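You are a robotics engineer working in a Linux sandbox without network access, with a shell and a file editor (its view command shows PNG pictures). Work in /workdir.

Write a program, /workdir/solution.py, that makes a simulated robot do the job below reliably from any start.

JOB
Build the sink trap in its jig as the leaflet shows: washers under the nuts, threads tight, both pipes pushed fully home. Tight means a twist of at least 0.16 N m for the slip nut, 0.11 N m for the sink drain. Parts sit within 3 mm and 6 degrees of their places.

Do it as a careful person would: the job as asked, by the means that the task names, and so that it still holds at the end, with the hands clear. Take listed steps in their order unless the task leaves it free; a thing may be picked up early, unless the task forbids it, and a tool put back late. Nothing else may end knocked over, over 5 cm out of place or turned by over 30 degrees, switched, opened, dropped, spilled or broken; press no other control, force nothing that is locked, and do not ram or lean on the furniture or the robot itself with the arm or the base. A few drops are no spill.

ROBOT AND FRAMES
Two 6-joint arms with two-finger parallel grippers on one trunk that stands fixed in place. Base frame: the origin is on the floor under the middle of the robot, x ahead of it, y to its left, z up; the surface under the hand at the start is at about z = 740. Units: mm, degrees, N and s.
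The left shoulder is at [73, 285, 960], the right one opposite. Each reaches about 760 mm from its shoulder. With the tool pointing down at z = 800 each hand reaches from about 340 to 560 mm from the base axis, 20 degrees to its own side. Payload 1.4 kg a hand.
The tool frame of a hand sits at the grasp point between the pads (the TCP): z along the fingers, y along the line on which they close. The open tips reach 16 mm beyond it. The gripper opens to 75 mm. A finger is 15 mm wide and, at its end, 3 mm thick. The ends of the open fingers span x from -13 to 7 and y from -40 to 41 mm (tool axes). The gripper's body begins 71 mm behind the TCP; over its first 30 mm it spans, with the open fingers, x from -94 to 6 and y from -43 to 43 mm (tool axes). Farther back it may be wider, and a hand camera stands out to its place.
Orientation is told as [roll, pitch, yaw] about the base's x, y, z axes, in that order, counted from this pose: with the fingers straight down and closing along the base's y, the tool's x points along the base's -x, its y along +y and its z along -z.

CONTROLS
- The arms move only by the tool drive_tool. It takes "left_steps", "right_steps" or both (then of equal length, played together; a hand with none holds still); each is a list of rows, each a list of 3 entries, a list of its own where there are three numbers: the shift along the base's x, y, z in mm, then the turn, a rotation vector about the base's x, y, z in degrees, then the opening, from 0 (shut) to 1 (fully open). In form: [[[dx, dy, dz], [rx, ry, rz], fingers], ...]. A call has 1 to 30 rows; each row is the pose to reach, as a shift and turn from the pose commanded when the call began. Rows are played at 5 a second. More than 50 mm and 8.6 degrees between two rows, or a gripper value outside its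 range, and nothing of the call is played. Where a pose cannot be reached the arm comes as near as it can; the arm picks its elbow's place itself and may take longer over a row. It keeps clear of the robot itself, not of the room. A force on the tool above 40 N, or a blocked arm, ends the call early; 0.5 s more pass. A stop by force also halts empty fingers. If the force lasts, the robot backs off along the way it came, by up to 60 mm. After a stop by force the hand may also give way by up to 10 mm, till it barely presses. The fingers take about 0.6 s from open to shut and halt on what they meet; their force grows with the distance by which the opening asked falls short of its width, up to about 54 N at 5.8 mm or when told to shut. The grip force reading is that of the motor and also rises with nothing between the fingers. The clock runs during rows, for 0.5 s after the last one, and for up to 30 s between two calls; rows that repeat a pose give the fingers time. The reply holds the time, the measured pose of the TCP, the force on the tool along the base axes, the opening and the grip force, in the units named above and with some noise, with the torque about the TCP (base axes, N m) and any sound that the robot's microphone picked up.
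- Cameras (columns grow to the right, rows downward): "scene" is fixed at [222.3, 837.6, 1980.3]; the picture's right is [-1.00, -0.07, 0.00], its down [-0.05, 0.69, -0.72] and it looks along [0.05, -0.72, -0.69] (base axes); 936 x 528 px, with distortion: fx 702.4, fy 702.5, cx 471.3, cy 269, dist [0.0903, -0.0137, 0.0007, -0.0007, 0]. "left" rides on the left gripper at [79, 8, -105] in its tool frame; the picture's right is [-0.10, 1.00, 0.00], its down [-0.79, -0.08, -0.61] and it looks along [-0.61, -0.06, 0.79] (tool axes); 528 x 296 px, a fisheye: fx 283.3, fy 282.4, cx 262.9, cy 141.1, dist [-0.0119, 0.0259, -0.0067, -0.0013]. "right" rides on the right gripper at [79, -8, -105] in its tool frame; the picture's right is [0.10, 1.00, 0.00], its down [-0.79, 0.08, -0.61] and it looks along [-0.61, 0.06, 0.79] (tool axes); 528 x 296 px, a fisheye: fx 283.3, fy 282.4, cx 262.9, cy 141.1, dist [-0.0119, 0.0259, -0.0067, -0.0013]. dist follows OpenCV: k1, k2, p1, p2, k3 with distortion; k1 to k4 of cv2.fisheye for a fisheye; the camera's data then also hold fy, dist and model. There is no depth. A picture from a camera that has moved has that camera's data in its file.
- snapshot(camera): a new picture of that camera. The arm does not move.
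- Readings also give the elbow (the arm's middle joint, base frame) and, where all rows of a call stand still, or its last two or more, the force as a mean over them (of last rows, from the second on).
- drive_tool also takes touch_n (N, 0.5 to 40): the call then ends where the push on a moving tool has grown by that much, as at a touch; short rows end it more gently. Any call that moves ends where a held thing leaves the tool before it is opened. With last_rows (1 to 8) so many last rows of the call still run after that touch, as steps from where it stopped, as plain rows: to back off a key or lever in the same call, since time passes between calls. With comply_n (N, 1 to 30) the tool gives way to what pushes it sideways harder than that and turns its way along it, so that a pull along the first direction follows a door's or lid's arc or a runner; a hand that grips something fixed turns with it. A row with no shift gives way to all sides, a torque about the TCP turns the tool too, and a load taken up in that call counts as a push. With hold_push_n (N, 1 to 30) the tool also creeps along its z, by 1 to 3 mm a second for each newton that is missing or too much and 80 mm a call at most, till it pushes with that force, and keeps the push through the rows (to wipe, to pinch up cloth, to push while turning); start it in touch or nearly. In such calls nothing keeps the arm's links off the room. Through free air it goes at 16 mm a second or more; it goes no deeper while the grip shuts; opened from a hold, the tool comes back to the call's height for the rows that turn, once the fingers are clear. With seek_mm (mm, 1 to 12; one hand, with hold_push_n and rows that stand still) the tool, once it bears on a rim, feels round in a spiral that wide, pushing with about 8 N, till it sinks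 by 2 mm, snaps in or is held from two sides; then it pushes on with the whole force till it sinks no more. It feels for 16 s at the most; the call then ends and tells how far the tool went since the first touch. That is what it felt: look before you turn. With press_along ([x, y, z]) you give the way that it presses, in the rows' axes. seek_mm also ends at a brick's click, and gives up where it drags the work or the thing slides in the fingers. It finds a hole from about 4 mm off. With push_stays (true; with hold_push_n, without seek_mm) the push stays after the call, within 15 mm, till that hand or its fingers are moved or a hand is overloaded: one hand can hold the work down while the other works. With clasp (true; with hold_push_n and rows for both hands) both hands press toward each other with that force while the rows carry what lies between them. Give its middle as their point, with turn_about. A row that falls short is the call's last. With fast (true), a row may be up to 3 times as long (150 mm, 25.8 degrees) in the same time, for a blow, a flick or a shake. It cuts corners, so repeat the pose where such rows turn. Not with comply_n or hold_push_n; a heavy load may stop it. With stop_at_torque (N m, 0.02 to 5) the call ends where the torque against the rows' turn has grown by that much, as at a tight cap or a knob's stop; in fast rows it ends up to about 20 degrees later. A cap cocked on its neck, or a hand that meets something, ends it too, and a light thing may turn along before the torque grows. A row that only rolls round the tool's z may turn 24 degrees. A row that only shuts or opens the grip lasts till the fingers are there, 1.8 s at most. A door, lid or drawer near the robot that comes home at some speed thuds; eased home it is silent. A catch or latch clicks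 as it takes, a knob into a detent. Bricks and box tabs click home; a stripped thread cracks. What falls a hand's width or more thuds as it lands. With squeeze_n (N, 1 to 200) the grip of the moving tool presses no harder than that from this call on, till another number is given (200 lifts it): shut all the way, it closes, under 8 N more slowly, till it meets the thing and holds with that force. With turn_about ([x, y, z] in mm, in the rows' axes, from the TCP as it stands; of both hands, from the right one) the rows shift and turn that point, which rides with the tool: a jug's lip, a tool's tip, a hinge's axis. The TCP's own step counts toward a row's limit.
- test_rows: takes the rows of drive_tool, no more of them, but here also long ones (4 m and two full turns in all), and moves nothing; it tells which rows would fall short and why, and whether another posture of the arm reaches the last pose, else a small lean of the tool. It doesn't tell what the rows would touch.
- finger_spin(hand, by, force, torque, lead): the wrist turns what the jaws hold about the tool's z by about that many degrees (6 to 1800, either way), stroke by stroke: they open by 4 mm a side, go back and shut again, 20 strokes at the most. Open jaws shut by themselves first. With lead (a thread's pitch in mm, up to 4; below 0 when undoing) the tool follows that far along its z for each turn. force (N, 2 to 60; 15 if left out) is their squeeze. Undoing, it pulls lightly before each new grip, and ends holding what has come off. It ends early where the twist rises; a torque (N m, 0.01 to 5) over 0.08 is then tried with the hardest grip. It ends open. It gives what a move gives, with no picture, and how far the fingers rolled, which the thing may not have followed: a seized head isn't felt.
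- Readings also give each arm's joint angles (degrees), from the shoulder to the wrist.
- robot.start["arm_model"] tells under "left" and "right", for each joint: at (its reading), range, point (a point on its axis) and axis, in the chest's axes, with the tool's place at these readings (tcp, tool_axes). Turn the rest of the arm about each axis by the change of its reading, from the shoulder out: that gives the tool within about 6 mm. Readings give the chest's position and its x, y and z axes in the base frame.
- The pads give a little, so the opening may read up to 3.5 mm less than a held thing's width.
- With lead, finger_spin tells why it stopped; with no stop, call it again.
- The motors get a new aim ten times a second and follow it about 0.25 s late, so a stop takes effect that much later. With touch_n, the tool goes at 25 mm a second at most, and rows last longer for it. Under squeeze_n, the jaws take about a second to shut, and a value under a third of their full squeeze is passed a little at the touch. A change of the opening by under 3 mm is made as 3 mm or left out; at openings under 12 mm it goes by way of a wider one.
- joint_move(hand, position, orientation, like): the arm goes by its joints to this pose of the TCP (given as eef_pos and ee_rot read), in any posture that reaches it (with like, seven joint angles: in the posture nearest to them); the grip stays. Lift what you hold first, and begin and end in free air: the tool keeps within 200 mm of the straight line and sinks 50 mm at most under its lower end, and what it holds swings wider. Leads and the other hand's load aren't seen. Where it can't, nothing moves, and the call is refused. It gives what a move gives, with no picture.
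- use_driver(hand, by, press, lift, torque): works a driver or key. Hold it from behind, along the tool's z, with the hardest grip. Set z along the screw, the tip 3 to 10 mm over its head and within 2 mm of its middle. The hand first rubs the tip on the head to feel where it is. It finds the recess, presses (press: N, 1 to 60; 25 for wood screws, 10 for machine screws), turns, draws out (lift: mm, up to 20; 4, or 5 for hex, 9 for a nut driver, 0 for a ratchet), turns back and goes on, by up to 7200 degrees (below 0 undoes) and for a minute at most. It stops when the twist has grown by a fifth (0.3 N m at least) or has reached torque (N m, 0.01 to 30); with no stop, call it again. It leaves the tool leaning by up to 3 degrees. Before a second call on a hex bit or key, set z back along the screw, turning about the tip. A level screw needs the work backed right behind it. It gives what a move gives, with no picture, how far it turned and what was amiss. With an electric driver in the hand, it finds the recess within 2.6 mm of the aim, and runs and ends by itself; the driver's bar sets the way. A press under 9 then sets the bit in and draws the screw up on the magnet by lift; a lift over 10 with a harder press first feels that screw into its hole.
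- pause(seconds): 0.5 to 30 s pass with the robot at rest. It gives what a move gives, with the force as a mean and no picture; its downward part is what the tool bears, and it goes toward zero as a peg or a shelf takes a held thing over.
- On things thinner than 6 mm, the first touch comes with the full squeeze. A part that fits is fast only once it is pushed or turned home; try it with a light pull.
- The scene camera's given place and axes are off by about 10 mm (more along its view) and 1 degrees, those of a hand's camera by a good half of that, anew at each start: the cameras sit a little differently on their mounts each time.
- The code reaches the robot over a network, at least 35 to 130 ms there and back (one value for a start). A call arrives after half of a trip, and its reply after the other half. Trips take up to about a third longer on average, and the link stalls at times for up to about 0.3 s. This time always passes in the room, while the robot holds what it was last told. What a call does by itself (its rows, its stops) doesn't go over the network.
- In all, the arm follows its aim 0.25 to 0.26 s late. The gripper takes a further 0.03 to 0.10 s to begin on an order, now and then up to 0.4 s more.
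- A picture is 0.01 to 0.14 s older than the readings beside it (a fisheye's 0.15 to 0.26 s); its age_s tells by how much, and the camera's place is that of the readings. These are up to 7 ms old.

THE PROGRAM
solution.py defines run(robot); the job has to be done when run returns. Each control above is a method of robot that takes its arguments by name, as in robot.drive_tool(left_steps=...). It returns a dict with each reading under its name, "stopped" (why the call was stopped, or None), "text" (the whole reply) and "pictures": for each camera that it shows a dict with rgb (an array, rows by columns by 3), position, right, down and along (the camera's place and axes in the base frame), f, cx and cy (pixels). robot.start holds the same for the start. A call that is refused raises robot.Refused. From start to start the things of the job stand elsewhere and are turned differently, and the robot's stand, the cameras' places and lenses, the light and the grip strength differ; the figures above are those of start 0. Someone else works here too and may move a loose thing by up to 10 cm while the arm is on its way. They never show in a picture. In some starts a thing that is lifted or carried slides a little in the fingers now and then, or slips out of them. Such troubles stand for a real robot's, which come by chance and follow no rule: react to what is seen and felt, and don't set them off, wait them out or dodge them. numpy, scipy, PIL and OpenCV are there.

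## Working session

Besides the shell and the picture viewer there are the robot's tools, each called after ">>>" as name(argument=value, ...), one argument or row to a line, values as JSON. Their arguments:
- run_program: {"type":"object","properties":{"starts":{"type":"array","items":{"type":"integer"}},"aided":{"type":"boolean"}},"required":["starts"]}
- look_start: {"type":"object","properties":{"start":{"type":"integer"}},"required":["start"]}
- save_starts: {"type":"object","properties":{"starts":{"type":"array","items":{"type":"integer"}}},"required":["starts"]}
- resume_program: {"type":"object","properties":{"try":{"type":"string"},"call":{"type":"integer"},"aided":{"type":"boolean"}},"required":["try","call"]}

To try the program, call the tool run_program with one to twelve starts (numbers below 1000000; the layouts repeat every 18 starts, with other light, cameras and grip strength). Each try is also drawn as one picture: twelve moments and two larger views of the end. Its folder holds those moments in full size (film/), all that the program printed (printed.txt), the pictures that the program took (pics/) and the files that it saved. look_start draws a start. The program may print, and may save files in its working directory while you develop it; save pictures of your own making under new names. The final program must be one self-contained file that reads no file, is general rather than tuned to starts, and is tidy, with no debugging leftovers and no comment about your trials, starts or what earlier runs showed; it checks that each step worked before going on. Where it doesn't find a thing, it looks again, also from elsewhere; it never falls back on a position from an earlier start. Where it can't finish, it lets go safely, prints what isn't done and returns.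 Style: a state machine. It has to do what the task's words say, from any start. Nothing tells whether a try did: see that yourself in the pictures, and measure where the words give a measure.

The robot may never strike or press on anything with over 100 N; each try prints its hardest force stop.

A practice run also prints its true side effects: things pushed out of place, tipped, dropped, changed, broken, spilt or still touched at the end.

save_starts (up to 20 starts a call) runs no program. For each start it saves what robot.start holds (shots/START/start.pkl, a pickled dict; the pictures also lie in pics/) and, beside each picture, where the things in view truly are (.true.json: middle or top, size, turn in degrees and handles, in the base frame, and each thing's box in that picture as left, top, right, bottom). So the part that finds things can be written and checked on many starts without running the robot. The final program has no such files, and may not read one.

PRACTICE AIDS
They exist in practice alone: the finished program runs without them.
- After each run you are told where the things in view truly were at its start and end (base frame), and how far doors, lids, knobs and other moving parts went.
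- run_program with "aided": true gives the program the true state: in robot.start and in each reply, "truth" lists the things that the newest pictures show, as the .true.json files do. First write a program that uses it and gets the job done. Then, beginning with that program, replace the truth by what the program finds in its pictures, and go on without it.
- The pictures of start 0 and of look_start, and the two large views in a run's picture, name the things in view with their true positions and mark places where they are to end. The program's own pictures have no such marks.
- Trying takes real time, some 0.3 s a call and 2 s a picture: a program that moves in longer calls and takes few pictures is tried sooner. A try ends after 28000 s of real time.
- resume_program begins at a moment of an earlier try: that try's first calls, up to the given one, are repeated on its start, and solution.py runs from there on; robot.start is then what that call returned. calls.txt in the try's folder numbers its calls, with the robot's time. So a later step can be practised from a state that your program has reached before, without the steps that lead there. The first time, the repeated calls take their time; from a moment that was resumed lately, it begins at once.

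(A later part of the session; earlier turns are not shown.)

View /workdir/dev/v.png

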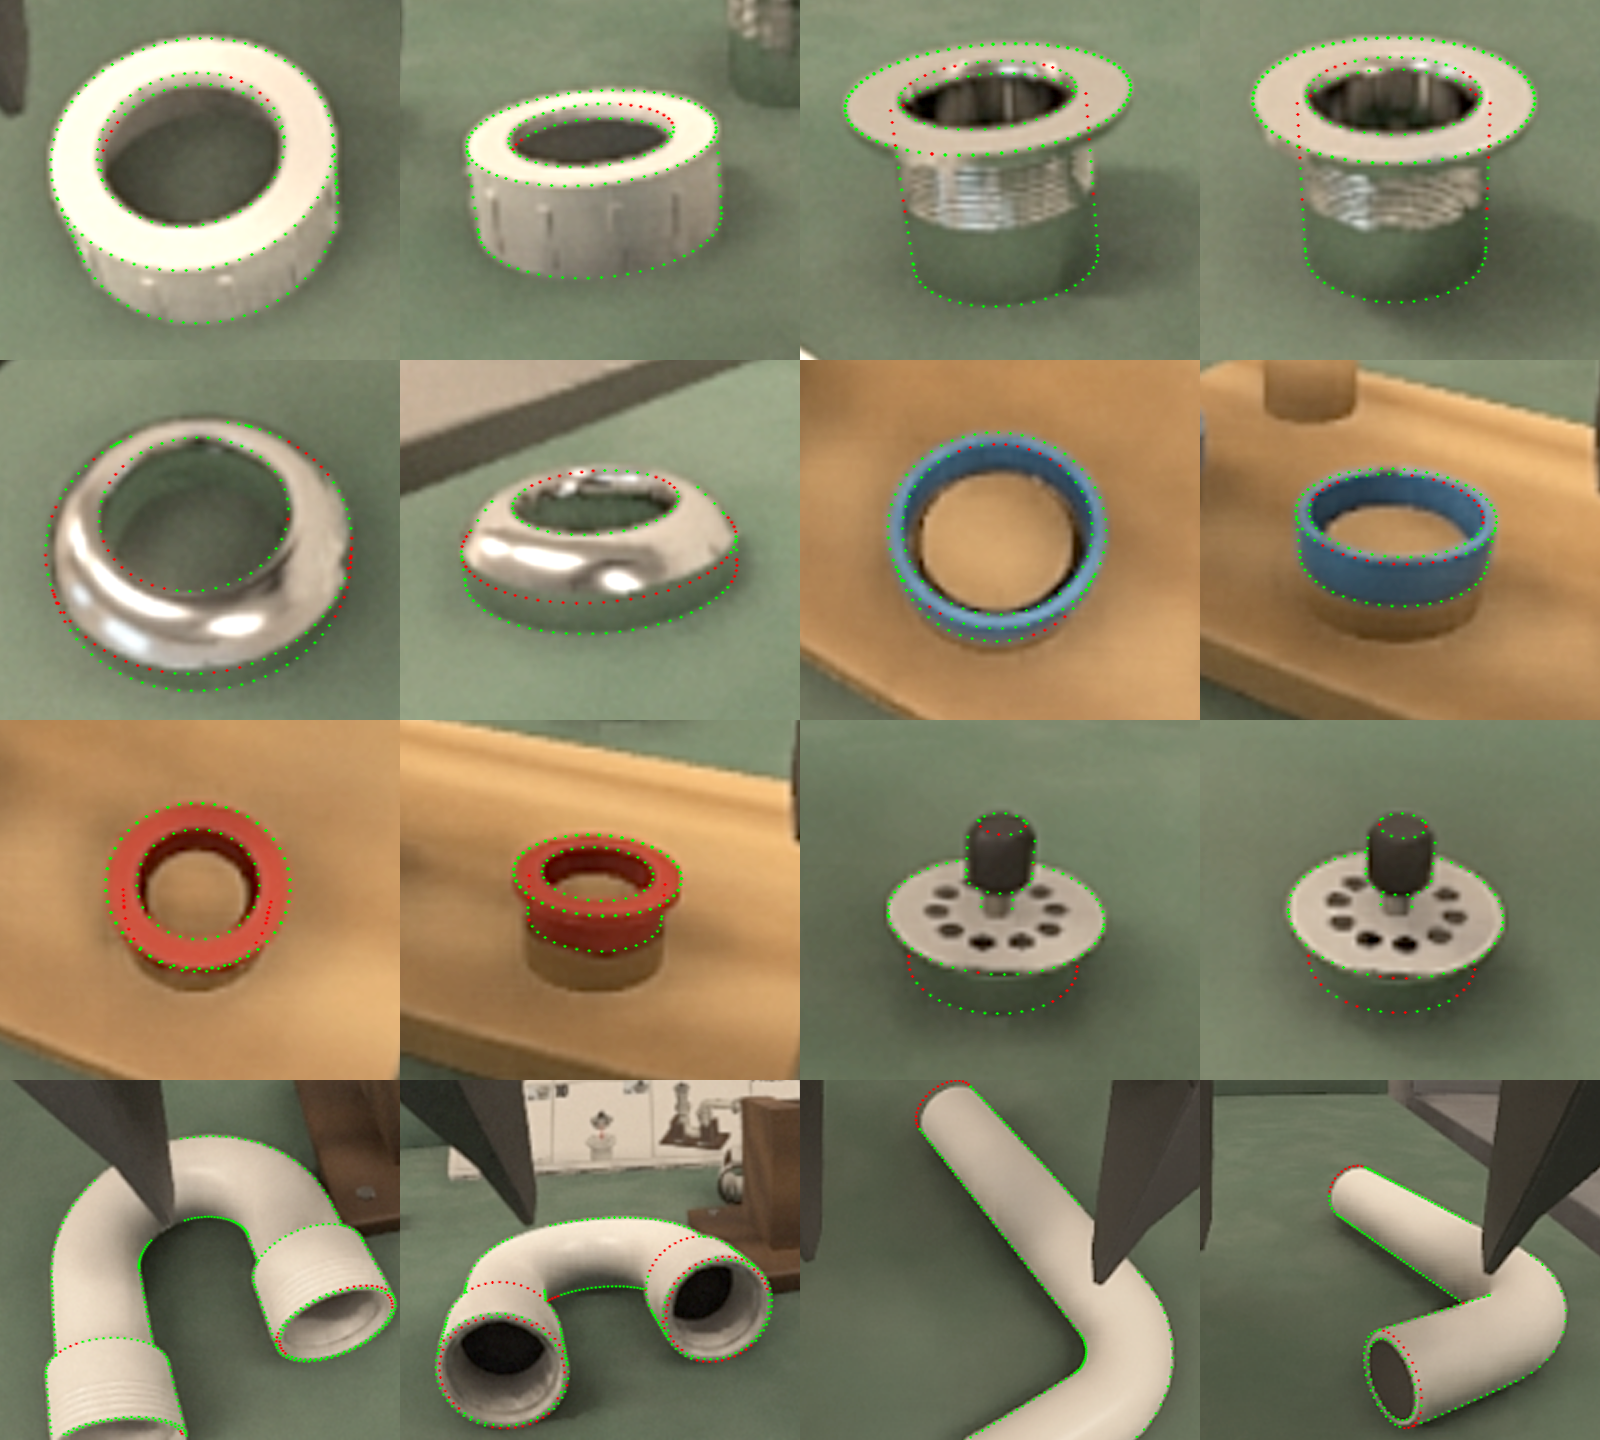

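```bash
cd /workdir; ls -la . src dev runs; cat src/a_geom.py src/b_shapes.py
```

```text
.:
total 36
drwxr-xr-x  8 agent agent 4096 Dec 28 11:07 .
drwxr-xr-x 22 root  root  4096 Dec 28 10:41 ..
drwxr-xr-x  3 agent agent 4096 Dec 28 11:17 dev
drwxr-xr-x  2 agent agent 4096 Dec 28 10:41 pics
drwxr-xr-x  8 agent agent 4096 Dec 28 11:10 runs
drwxr-xr-x 20 agent agent 4096 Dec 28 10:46 shots
-rw-r--r--  1 agent agent 2497 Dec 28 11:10 solution.py
drwxr-xr-x  2 agent agent 4096 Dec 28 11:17 src
drwxr-xr-x  3 agent agent 4096 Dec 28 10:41 start0

dev:
total 15416
drwxr-xr-x 3 agent agent    4096 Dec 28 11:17 .
drwxr-xr-x 8 agent agent    4096 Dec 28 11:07 ..
drwxr-xr-x 2 agent agent    4096 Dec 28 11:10 __pycache__
-rw-r--r-- 1 agent agent    1716 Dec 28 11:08 arm1.py
-rw-r--r-- 1 agent agent     895 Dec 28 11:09 arm2.py
-rw-r--r-- 1 agent agent     567 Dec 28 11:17 cal7.pkl
-rw-r--r-- 1 agent agent    3471 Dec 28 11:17 cal7.py
-rw-r--r-- 1 agent agent    2844 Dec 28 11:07 core.py
-rw-r--r-- 1 agent agent    1806 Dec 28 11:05 jig0.py
-rw-r--r-- 1 agent agent    2064 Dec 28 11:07 jig1.py
-rw-r--r-- 1 agent agent     227 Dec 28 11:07 jig2.py
-rw-r--r-- 1 agent agent    7802 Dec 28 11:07 jigT.pkl
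-rw-r--r-- 1 agent agent    7802 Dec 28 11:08 jigT2.pkl
-rw-r--r-- 1 agent agent    4153 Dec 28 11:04 lib.py
-rw-r--r-- 1 agent agent     847 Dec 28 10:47 ov.py
-rw-r--r-- 1 agent agent 4511284 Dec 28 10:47 ov0.png
-rw-r--r-- 1 agent agent 4399383 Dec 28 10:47 ov1.png
-rw-r--r-- 1 agent agent 4579191 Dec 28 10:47 ov2.png
-rw-r--r-- 1 agent agent    3443 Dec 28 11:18 parts1.py
-rw-r--r-- 1 agent agent    2213 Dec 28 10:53 rob.py
-rw-r--r-- 1 agent agent 2204360 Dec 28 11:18 v.png

runs:
total 32
drwxr-xr-x 8 agent agent 4096 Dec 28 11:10 .
drwxr-xr-x 8 agent agent 4096 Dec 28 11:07 ..
drwxr-xr-x 3 agent agent 4096 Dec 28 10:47 002_start1
drwxr-xr-x 4 agent agent 4096 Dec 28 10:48 003_start4
drwxr-xr-x 4 agent agent 4096 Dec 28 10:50 004_start9
drwxr-xr-x 4 agent agent 4096 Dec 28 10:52 005_start9
drwxr-xr-x 4 agent agent 4096 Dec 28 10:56 006_start4
drwxr-xr-x 4 agent agent 4096 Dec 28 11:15 007_start4

src:
total 36
drwxr-xr-x 2 agent agent  4096 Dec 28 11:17 .
drwxr-xr-x 8 agent agent  4096 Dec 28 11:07 ..
-rw-r--r-- 1 agent agent  2823 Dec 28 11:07 a_geom.py
-rw-r--r-- 1 agent agent  6551 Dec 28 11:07 b_shapes.py
-rw-r--r-- 1 agent agent 10167 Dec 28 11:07 c_vision.py
-rw-r--r-- 1 agent agent  3965 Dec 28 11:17 e_kin.py
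import cv2
import numpy as np
from scipy.optimize import least_squares
from scipy.spatial import ConvexHull
from scipy.spatial.transform import Rotation

cv2.setNumThreads(1)

# ---------------------------------------------------------------- geometry
# Lengths are mm, angles degrees, poses 4 x 4 matrices.

TABLE_Z = 740.0
UP = np.array([0.0, 0.0, 1.0])


def unit(v):
    v = np.asarray(v, float)
    return v / (np.linalg.norm(v, axis=-1, keepdims=True) + 1e-12)


def norm(v):
    return float(np.linalg.norm(v))


def wrap(angle):
    return (angle + 180.0) % 360.0 - 180.0


def heading(v):
    return float(np.degrees(np.arctan2(v[1], v[0])))


def angle_between(a, b):
    return float(np.degrees(np.arccos(np.clip(unit(a) @ unit(b), -1, 1))))


def shift(x, y=None, z=None):
    T = np.eye(4)
    T[:3, 3] = x if y is None else (x, y, z)
    return T


def axis_turn(i, j, angle):
    T = np.eye(4)
    T[i, i] = T[j, j] = np.cos(np.radians(angle))
    T[j, i] = np.sin(np.radians(angle))
    T[i, j] = -T[j, i]
    return T


def rot_x(angle):
    return axis_turn(1, 2, angle)


def rot_y(angle):
    return axis_turn(2, 0, angle)


def rot_z(angle):
    return axis_turn(0, 1, angle)


def turn(vector):
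    T = np.eye(4)
    T[:3, :3] = cv2.Rodrigues(np.radians(np.asarray(vector, float)))[0]
    return T


def turn_vector(T):
    return Rotation.from_matrix(T[:3, :3]).as_rotvec(degrees=True)


def nudge(v):
    """Pose from a shift (first three numbers) and a rotation vector (last three)."""
    T = turn(v[3:6])
    T[:3, 3] = v[:3]
    return T


def as_nudge(T):
    """Inverse of nudge, for turns well under 90 degrees."""
    v = np.array([T[2, 1] - T[1, 2], T[0, 2] - T[2, 0], T[1, 0] - T[0, 1]]) / 2
    s = np.sqrt(v @ v)
    if s > 1e-9:
        v *= np.arctan2(s, (T[0, 0] + T[1, 1] + T[2, 2] - 1) / 2) / s
    return np.concatenate([T[:3, 3], np.degrees(v)])


def inv(T):
    I = np.eye(4)
    I[:3, :3] = T[:3, :3].T
    I[:3, 3] = -T[:3, 3] @ T[:3, :3]
    return I


def apply(T, points):
    return np.asarray(points, float) @ T[:3, :3].T + T[:3, 3]


def about(point, T):
    """The turn T carried out about a point."""
    return shift(point) @ T @ shift(-np.asarray(point, float))


def swing(a, b):
    """The least turn that takes direction a to direction b."""
    axis = np.cross(unit(a), unit(b))
    if norm(axis) < 1e-9:
        axis = np.cross(a, [1.0, 0.1, 0.0])
    return turn(unit(axis) * angle_between(a, b))


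def difference(A, B):
    """Shift and rotation vector, in base axes, that lead from pose A to pose B."""
    return np.concatenate([B[:3, 3] - A[:3, 3], turn_vector(B @ inv(A))])


def displaced(T, v):
    moved = turn(v[3:6]) @ T
    moved[:3, 3] = T[:3, 3] + v[:3]
    return moved


def blend(A, B, share):
    return displaced(A, difference(A, B) * share)


# ---------------------------------------------------------------- solids
# A solid gives signed distances, and the edges that a camera at `eye` could see,
# as points with their tangents, all in its own frame.

def line_edge(a, b, step):
    a, b = np.array(a, float), np.array(b, float)
    n = max(1, int(round(norm(b - a) / step)))
    return a + (b - a) * ((np.arange(n) + 0.5) / n)[:, None], np.tile(unit(b - a), (n, 1))


def circle_edge(radius, z, step):
    a = np.linspace(0, 2 * np.pi, max(12, int(2 * np.pi * radius / step)), endpoint=False)
    c, s = np.cos(a), np.sin(a)
    return np.stack([radius * c, radius * s, z + 0 * a], 1), np.stack([-s, c, 0 * a], 1)


def join_edges(edges):
    edges = list(edges) + [(np.zeros((0, 3)), np.zeros((0, 3)))]
    return np.concatenate([e[0] for e in edges]), np.concatenate([e[1] for e in edges])


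class Box:
    def __init__(self, low, high):
        low, high = np.minimum(low, high), np.maximum(low, high)
        self.middle, self.half = (low + high) / 2, (high - low) / 2

    def distance(self, P):
        d = np.abs(P - self.middle) - self.half
        x, y, z = d[..., 0], d[..., 1], d[..., 2]
        outside = np.sqrt(np.maximum(x, 0) ** 2 + np.maximum(y, 0) ** 2 + np.maximum(z, 0) ** 2)
        return outside + np.minimum(np.maximum(np.maximum(x, y), z), 0)

    def edges(self, eye, step):
        return join_edges([])


class Lines:
    """Straight edges without a body of their own."""

    def __init__(self, *polylines):
        self.pairs = [(a, b) for line in polylines for a, b in zip(line, line[1:])]

    def distance(self, P):
        return 1e3

    def edges(self, eye, step):
        return join_edges(line_edge(a, b, step) for a, b in self.pairs)


class Turned:
    """A solid of revolution about z; the profile runs anticlockwise in (r, z)."""
    CELL, RIM = 0.1, 12.0

    def __init__(self, profile, rings):
        self.profile, self.rings = np.array(profile, float), rings
        self.low = np.array([0.0, self.profile[:, 1].min() - self.RIM])
        self.high = self.profile.max(0) + self.RIM
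        width, height = ((self.high - self.low) / self.CELL).astype(int) + 1
        whole = self.profile.copy()
        whole[whole[:, 0] == 0, 0] = -1
        mask = np.zeros((height, width), np.uint8)
        cv2.fillPoly(mask, [np.round((whole - self.low) / self.CELL).astype(np.int32)], 1)
        self.field = self.CELL * (cv2.distanceTransform(1 - mask, cv2.DIST_L2, 5)
                                  - cv2.distanceTransform(mask, cv2.DIST_L2, 5))

    def distance(self, P):
        r, z = np.hypot(P[..., 0], P[..., 1]), P[..., 2]
        rc, zc = np.minimum(r, self.high[0] - self.CELL), np.clip(z, self.low[1], self.high[1] - self.CELL)
        d = self.field[((zc - self.low[1]) / self.CELL + 0.5).astype(int), (rc / self.CELL + 0.5).astype(int)]
        return d + np.hypot(r - rc, z - zc)

    def edges(self, eye, step):
        edges = [circle_edge(r, z, step) for r, z in self.rings]
        away, facing = np.hypot(eye[0], eye[1]) + 1e-9, np.arctan2(eye[1], eye[0])
        for (r0, z0), (r1, z1) in zip(self.profile, np.roll(self.profile, -1, 0)):
            if z1 - z0 < 1.0:
                continue
            cosine = (r0 - (r1 - r0) / (z1 - z0) * (z0 - eye[2])) / away
            if abs(cosine) < 1:
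                for a in (facing - np.arccos(cosine), facing + np.arccos(cosine)):
                    c, s = np.cos(a), np.sin(a)
                    edges.append(line_edge((r0 * c, r0 * s, z0), (r1 * c, r1 * s, z1), step))
        return join_edges(edges)


class Elbow:
    """A piece of tube bent about z, from angle 0 to `sweep`."""

    def __init__(self, bend, radius, sweep):
        self.bend, self.radius, self.sweep = bend, radius, np.radians(sweep)

    def distance(self, P):
        x, y = P[..., 0], P[..., 1]
        beyond = np.maximum(-y, y * np.cos(self.sweep) - x * np.sin(self.sweep))
        return np.maximum(np.hypot(np.hypot(x, y) - self.bend, P[..., 2]) - self.radius, beyond)

    def edges(self, eye, step):
        n = max(4, int(self.bend * self.sweep / step))
        a = (np.arange(n + 1) + 0.5) * self.sweep / (n + 1)
        out = np.stack([np.cos(a), np.sin(a), 0 * a], 1)
        u, v = out @ eye - self.bend, eye[2]
        cosine = self.radius / np.hypot(u, v)
        edges = []
        for side in (-1, 1):
            b = np.arctan2(v, u) + side * np.arccos(np.minimum(cosine, 1))
            P = out * (self.bend + self.radius * np.cos(b))[:, None] + UP * (self.radius * np.sin(b))[:, None]
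            smooth = (cosine < 0.8) & (np.linalg.norm(np.gradient(P, axis=0), axis=1) < 2.5 * step)
            edges.append((P[smooth], unit(np.gradient(P, axis=0))[smooth]))
        return join_edges(edges)


class Shape:
    """Solids, each at its pose, within a bounding ball."""

    def __init__(self, solids, middle, radius, grain=0.8):
        self.solids = [s if isinstance(s, tuple) else (s, None) for s in solids]
        self.middle, self.radius, self.grain = np.array(middle, float), radius, grain

    def distance(self, P):
        d = np.full(P.shape[:-1], 1e3)
        for solid, T in self.solids:
            d = np.minimum(d, solid.distance(P if T is None else apply(inv(T), P)))
        return d

    def edges(self, eye, step):
        edges = []
        for solid, T in self.solids:
            if T is None:
                edges.append(solid.edges(eye, step))
            else:
                P, along = solid.edges(apply(inv(T), eye), step)
                edges.append((apply(T, P), along @ T[:3, :3].T))
        return join_edges(edges)

    def hides(self, P, eye, margin=-0.25):
        """Which of the points this shape hides from the eye."""
        ray, length = unit(eye - P), np.linalg.norm(eye - P, axis=1)
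        nearest = np.einsum('ij,ij->i', self.middle - P, ray)
        chord = self.radius ** 2 - (np.sum((self.middle - P) ** 2, 1) - nearest ** 2)
        half = np.sqrt(np.maximum(chord, 0))
        t, end = np.maximum(nearest - half, 0.6), np.minimum(nearest + half, length)
        hidden = np.zeros(len(P), bool)
        live = np.flatnonzero((chord > 0) & (t < end))
        strides = np.arange(6) * self.grain
        while len(live):
            d = self.distance(P[live, None] + ray[live, None] * (t[live, None] + strides)[..., None])
            hidden[live] = d.min(1) < margin
            t[live] += strides[-1] + np.maximum(d[:, -1] - margin, self.grain)
            live = live[~hidden[live] & (t[live] < end[live])]
        return hidden
```

```bash
cd /workdir; cat src/c_vision.py src/e_kin.py
```

```text
# ---------------------------------------------------------------- pictures and model fitting

class Picture:
    """One camera picture with its lens model and edge gradients."""

    def __init__(self, data):
        self.rgb = np.asarray(data['rgb'])
        self.height, self.width = self.rgb.shape[:2]
        self.focal = np.array([data['f'], data.get('fy', data['f'])], float)
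        self.centre = np.array([data['cx'], data['cy']], float)
        self.dist = np.array(data.get('dist', np.zeros(5)), float)
        self.fisheye = data.get('model') == 'fisheye'
        u, _, vt = np.linalg.svd(np.array([data['right'], data['down'], data['along']], float).T)
        self.told = shift(data['position'])
        self.told[:3, :3] = u @ vt
        self.pose = self.told
        self.free = np.zeros((self.height, self.width), bool)
        self.free[2:-2, 2:-2] = True
        self.slopes = None

    def project(self, X):
        """Pixels of points given in the camera's frame."""
        k = self.dist
        if self.fisheye:
            r = np.hypot(X[..., 0], X[..., 1]) + 1e-9
            t = np.minimum(np.arctan2(r, X[..., 2]), 1.3)
            s = t * t
            scale = t * (1 + s * (k[0] + s * (k[1] + s * (k[2] + s * k[3])))) / r
            return X[..., :2] * scale[..., None] * self.focal + self.centre
        depth = np.maximum(X[..., 2], 0.4 * np.hypot(X[..., 0], X[..., 1]) + 1e-6)
        x, y = X[..., 0] / depth, X[..., 1] / depth
        s = x * x + y * y
        g = 1 + s * (k[0] + s * (k[1] + s * k[4]))
        return np.stack([x * g + 2 * k[2] * x * y + k[3] * (s + 2 * x * x),
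                         y * g + k[2] * (s + 2 * y * y) + 2 * k[3] * x * y], -1) * self.focal + self.centre

    def pixels(self, P):
        return self.project(apply(inv(self.pose), P))

    def rays(self, uv):
        """Directions, in the camera's frame, through pixels."""
        uv = np.asarray(uv, float)
        K = np.array([[self.focal[0], 0, self.centre[0]], [0, self.focal[1], self.centre[1]], [0, 0, 1]])
        undistort = cv2.fisheye.undistortPoints if self.fisheye else cv2.undistortPoints
        n = undistort(uv.reshape(-1, 1, 2), K, self.dist).reshape(uv.shape)
        return unit(np.concatenate([n, np.ones(n.shape[:-1] + (1,))], -1))

    def on_level(self, uv, z):
        ray = self.rays(uv) @ self.pose[:3, :3].T
        return self.pose[:3, 3] + ray * ((z - self.pose[2, 3]) / np.minimum(ray[..., 2], -0.02))[..., None]

    def shows(self, uv):
        i = np.round(uv).astype(int)
        return self.free[np.clip(i[..., 1], 0, self.height - 1), np.clip(i[..., 0], 0, self.width - 1)]

    def gradients(self):
        """Slopes of brightness and of two colour contrasts, scaled by the local brightness."""
        if self.slopes is None:
            rgb = self.rgb.astype(np.float32)
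            grey = rgb.mean(2)
            colour = np.dstack([rgb[..., 0] - rgb[..., 1], 0.6 * (rgb[..., 2] - rgb[..., :2].mean(2))])
            layers = np.dstack([cv2.GaussianBlur(grey, (0, 0), 0.6), 1.6 * cv2.GaussianBlur(colour, (0, 0), 0.9)])
            self.slopes = (cv2.Scharr(layers, -1, 1, 0) / 32, cv2.Scharr(layers, -1, 0, 1) / 32,
                           cv2.GaussianBlur(grey, (0, 0), 4) + 0.3 * float(np.median(grey)) + 5)
        return self.slopes

    def edge_strength(self, uv, normal):
        """How strong an edge with these normals is at pixels uv (points by samples by 2)."""
        gx, gy, level = (sample(layer, uv) for layer in self.gradients())
        nx, ny = normal[:, 0, None, None], normal[:, 1, None, None]
        across, along = np.sum((gx * nx + gy * ny) ** 2, -1), np.sum((gy * nx - gx * ny) ** 2, -1)
        return np.sqrt(np.maximum(across - 2 * along, 0)), level


def sample(image, uv):
    uv = uv.astype(np.float32)
    return cv2.remap(image, uv[..., 0], uv[..., 1], cv2.INTER_LINEAR, borderMode=cv2.BORDER_REPLICATE)


class Outline:
    """The visible edges of a shape in one picture, to be matched with the picture's edges."""
    FAINT, CLEAR = 0.012, 0.05

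    def __init__(self, picture, shape, T, others=(), spacing=3.0, mask=True):
        """T is the shape's pose in the camera's frame; others are (shape, pose in that frame)."""
        self.picture = picture
        eye = inv(T)[:3, 3]
        P, along = shape.edges(eye, spacing * norm(eye - shape.middle) / picture.focal[0])
        uv = picture.project(apply(T, P))
        inside = np.all((uv > 2) & (uv < [picture.width - 3, picture.height - 3]), 1)
        self.masked = mask
        keep = (picture.shows(uv) if mask else inside) & (np.linalg.norm(np.cross(along, unit(eye - P)), axis=1) > 0.2)
        P, along = P[keep], along[keep]
        keep = ~shape.hides(P, eye)
        P, along = P[keep], along[keep]
        for other, U in others:
            keep = ~other.hides(apply(inv(U) @ T, P), inv(U)[:3, 3])
            P, along = P[keep], along[keep]
        self.points, self.along, self.count = P, along, len(P)

    def projected(self, T):
        uv = self.picture.project(apply(T, self.points))
        d = unit(self.picture.project(apply(T, self.points + 0.1 * self.along)) - uv)
        return uv, np.stack([d[:, 1], -d[:, 0]], 1)

    def match_at(self, T, offsets):
        """Mean edge match (0 to 1) of the outline when shifted by each of the pixel offsets."""
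        uv, normal = self.projected(T)
        every = max(1, self.count // 150)
        uv, normal = uv[::every, None] + offsets, normal[::every]
        strength, level = self.picture.edge_strength(uv, normal)
        match = np.clip((strength / level - 0.5 * self.FAINT) / self.CLEAR, 0, 1) ** 0.7
        return (np.where(self.picture.shows(uv), match, 0.15) if self.masked else match).mean(0)

    def seek(self, T, reach):
        """Find up to three picture edges near each outline point."""
        self.uv, self.normal = self.projected(T)
        steps = np.arange(-reach - 0.5, reach + 0.75, 0.5)
        spots = self.uv[:, None] + self.normal[:, None] * steps[:, None]
        side = np.stack([-self.normal[:, 1], self.normal[:, 0]], 1)[:, None]
        s, level = self.picture.edge_strength(spots, self.normal)
        s = (s + sum(self.picture.edge_strength(spots + k * side, self.normal)[0] for k in (-1.2, 1.2))) / 3
        a, b, c = s[:, :-2], s[:, 1:-1], s[:, 2:]
        peak = np.where((b > a) & (b >= c), b / level[:, 1:-1], 0)
        if self.masked:
            peak *= self.picture.shows(spots[:, 1:-1])
        place = steps[1:-1] + 0.25 * (c - a) / np.maximum(2 * b - a - c, 1e-6)
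        best = np.argsort(-peak, 1)[:, :3]
        peak, self.found = np.take_along_axis(peak, best, 1), np.take_along_axis(place, best, 1)
        self.worth = np.clip((peak - self.FAINT) / self.CLEAR, 0, 1) ** 0.7 * (0.4 + 0.6 * peak / (peak[:, :1] + 1e-9))

    def errors(self, T, scale):
        """Distance of each point from its best edge, and the weight of that match."""
        moved = np.sum((self.picture.project(apply(T, self.points)) - self.uv) * self.normal, 1)
        error = moved[:, None] - self.found
        weight = self.worth / (1 + (error / scale) ** 2) ** 2
        best = np.argmax(weight, 1)[:, None]
        return np.take_along_axis(error, best, 1)[:, 0], np.take_along_axis(weight, best, 1)[:, 0]

    def equations(self, T, scale):
        """Normal equations for a nudge of the shape in its own frame."""
        error, weight = self.errors(T, scale)
        X = apply(T, self.points)
        uv = self.picture.project(X)
        slope = np.stack([np.sum((self.picture.project(X + 0.01 * e) - uv) * self.normal, 1) for e in np.eye(3)], 1)
        slope = 100 * slope @ T[:3, :3]
        J = np.hstack([slope, np.radians(np.cross(self.points, slope))])
        weight = weight / (1.3 * max(scale, 1.0)) ** 2
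        return J.T @ (J * weight[:, None]), J.T @ (error * weight)

    def support(self, T):
        """Share of the outline that lies on picture edges."""
        if self.count < 8:
            return 0.0
        self.seek(T, 2)
        error, weight = self.errors(T, 1.5)
        return float(np.mean((np.abs(error) < 1.2) & (weight > 0.1)))


def fit(poses_of, outlines, spread, stages, x=None):
    """Find the numbers x, expected within `spread` of zero, for which poses_of(x) lays the outlines on the edges.

    Returns x and its information matrix.
    """
    prior = np.diag(1.0 / np.square(spread)) if np.ndim(spread) == 1 else spread
    x = np.zeros(len(prior)) if x is None else np.array(x, float)
    H = prior
    for reach in stages:
        poses = poses_of(x)
        chains = [np.zeros((6, len(x))) for _ in poses]
        for k in range(len(x)):
            for chain, T, U in zip(chains, poses, poses_of(x + 1e-3 * np.eye(len(x))[k])):
                chain[:, k] = 1e3 * as_nudge(inv(T) @ U)
        used = [i for i, outline in enumerate(outlines) if outline.count >= 8]
        for i in used:
            outlines[i].seek(poses[i], reach)
        for scale in (0.7 * reach, 0.5 * reach, 0.4 * reach):
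            H, g = prior.copy(), prior @ x
            for i in used:
                A, b = outlines[i].equations(poses[i], scale)
                H += chains[i].T @ A @ chains[i]
                g += chains[i].T @ b
            x = x - np.linalg.solve(H, g)
            poses = poses_of(x)
    return x, H


def pixel_offsets(radius, step):
    line = np.arange(-int(radius / step), int(radius / step) + 1) * step
    offsets = np.stack(np.meshgrid(line, line), -1).reshape(-1, 2).astype(float)
    return offsets[np.hypot(*offsets.T) <= radius + 1e-6]


def slid(outline, T, radius, count=1):
    """The best poses, best first, that result from sliding the outline over the picture by up to `radius` pixels."""
    offsets = pixel_offsets(radius, 1.5)
    match = outline.match_at(T, offsets) * (1 - 0.2 * (np.hypot(*offsets.T) / radius) ** 2)
    middle = outline.picture.project(apply(T, outline.points.mean(0)))
    poses = []
    for _ in range(count):
        best = offsets[np.argmax(match)]
        match[np.hypot(*(offsets - best).T) < 5] = -1
        poses.append(swing(*outline.picture.rays(np.array([middle, middle + best]))) @ T)
    return poses


# ---------------------------------------------------------------- arm kinematics and calibration

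TOOL_DOWN = np.diag([-1.0, 1.0, -1.0, 1.0])
JOINT_LOW = np.array([-148.0, -88.0, 20.0, -88.0, 2.0, -118.0])
JOINT_HIGH = np.array([173.0, 118.0, 175.0, 88.0, 178.0, 118.0])
WRIST_TO_TCP = np.array([44.0, 0.0, 166.3])
UPPER_ARM, FOREARM, WRIST_LINK = 264.0, np.array([-60.0, 0.0, 245.0]), 74.0
DEAD_BAND = np.array([0.25, 1.25, 0.85, 0.7, 0.7, 0.5])


class Kinematics:
    """One arm's links. side is +1 for the right arm and -1 for its mirror image, the left one."""

    def __init__(self, side):
        self.side = side
        self.base = np.array([60.0, -300.0 * side, 960.0])

    def frames(self, q):
        s = self.side
        F = [shift(self.base) @ rot_z(s * q[0])]
        for link in (shift(20, 0, 0) @ rot_y(q[1]), shift(0, 0, UPPER_ARM) @ rot_y(q[2]), shift(FOREARM) @ rot_y(q[3]),
                     shift(0, 0, WRIST_LINK) @ rot_x(s * (q[4] - 90)), rot_z(s * q[5]), shift(WRIST_TO_TCP)):
            F.append(F[-1] @ link)
        return F

    def tool(self, q):
        return self.frames(q)[-1]

    def axes(self, F):
        s = self.side
        return np.array([s * F[0][:3, 2], F[1][:3, 1], F[2][:3, 1], F[3][:3, 1], s * F[4][:3, 0], s * F[5][:3, 2]])

    def jacobian(self, q, point=None):
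        """Shift of a point of the tool (mm) and turn of the tool (degrees) for each degree of each joint."""
        F = self.frames(q)
        axes = self.axes(F)
        levers = (F[-1][:3, 3] if point is None else point) - np.array([f[:3, 3] for f in F[:6]])
        return np.hstack([np.radians(np.cross(axes, levers)), axes]).T

    def gravity(self, q):
        """Rough torque of the arm's weight on each joint, N m."""
        F = self.frames(q)
        masses = ((1, 1.3, (0, 0, 132)), (2, 1.0, (-50, 0, 130)), (3, 0.45, (0, 0, 55)), (5, 1.0, (10, 0, 60)))
        torque = np.zeros(6)
        for j, axis in enumerate(self.axes(F)):
            moment = sum(m * (apply(F[k], middle) - F[j][:3, 3]) for k, m, middle in masses if k >= j)
            torque[j] = 9.81e-3 * (axis[1] * moment[0] - axis[0] * moment[1])
        return torque

    def joints(self, T):
        """Joint angles for a tool pose; a pose too far away gives a stretched elbow, beyond its range."""
        s = self.side
        wrist = T[:3, 3] - T[:3, :3] @ WRIST_TO_TCP - self.base
        azimuth = heading(wrist)
        M = rot_z(-azimuth) @ T
        sway = np.degrees(np.arcsin(np.clip(-M[1, 2], -1, 1)))
        pitch = (np.degrees(np.arctan2(M[0, 2], M[2, 2])) + 60) % 360 - 60
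        roll = np.degrees(np.arctan2(M[1, 0], M[1, 1]))
        r = np.hypot(wrist[0], wrist[1]) - 20 - WRIST_LINK * np.sin(np.radians(pitch))
        z = wrist[2] - WRIST_LINK * np.cos(np.radians(pitch))
        a, b = UPPER_ARM, norm(FOREARM)
        cosine = (r * r + z * z - a * a - b * b) / (2 * a * b)
        bend = np.arccos(np.clip(cosine, -1, 1))
        shoulder = np.degrees(np.arctan2(r, z) - np.arctan2(b * np.sin(bend), a + b * np.cos(bend)))
        elbow = np.degrees(bend + np.arctan2(-FOREARM[0], FOREARM[2])) - 100 * max(cosine - 1, 0)
        return np.array([s * azimuth, shoulder, elbow, pitch - shoulder - elbow, 90 + s * sway, s * roll])


def joint_margin(q):
    return float(min((q - JOINT_LOW).min(), (JOINT_HIGH - q).min()))


class ArmErrors:
    """How one arm differs from its readings: joint offsets, sag, gear play, and the camera's seat on the hand."""
    SPREAD = np.array([3.0] * 6 + [0.001, 0.08, 0.12, 0.5, 0.5, 0.001] + [0.08] * 6 + [5, 5, 8, 0.7, 0.7, 0.7])

    def __init__(self, nominal_seat):
        self.nominal_seat = nominal_seat
        self.x = np.zeros(len(self.SPREAD))

    @staticmethod
    def bends(x, gravity, lean):
        return x[:6] + x[6:12] * (gravity - [0, 9, 5, 0, 0, 0]) - (0.06 + x[12:18]) * lean

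    def seat(self, x=None):
        return self.nominal_seat @ nudge((self.x if x is None else x)[18:])
```

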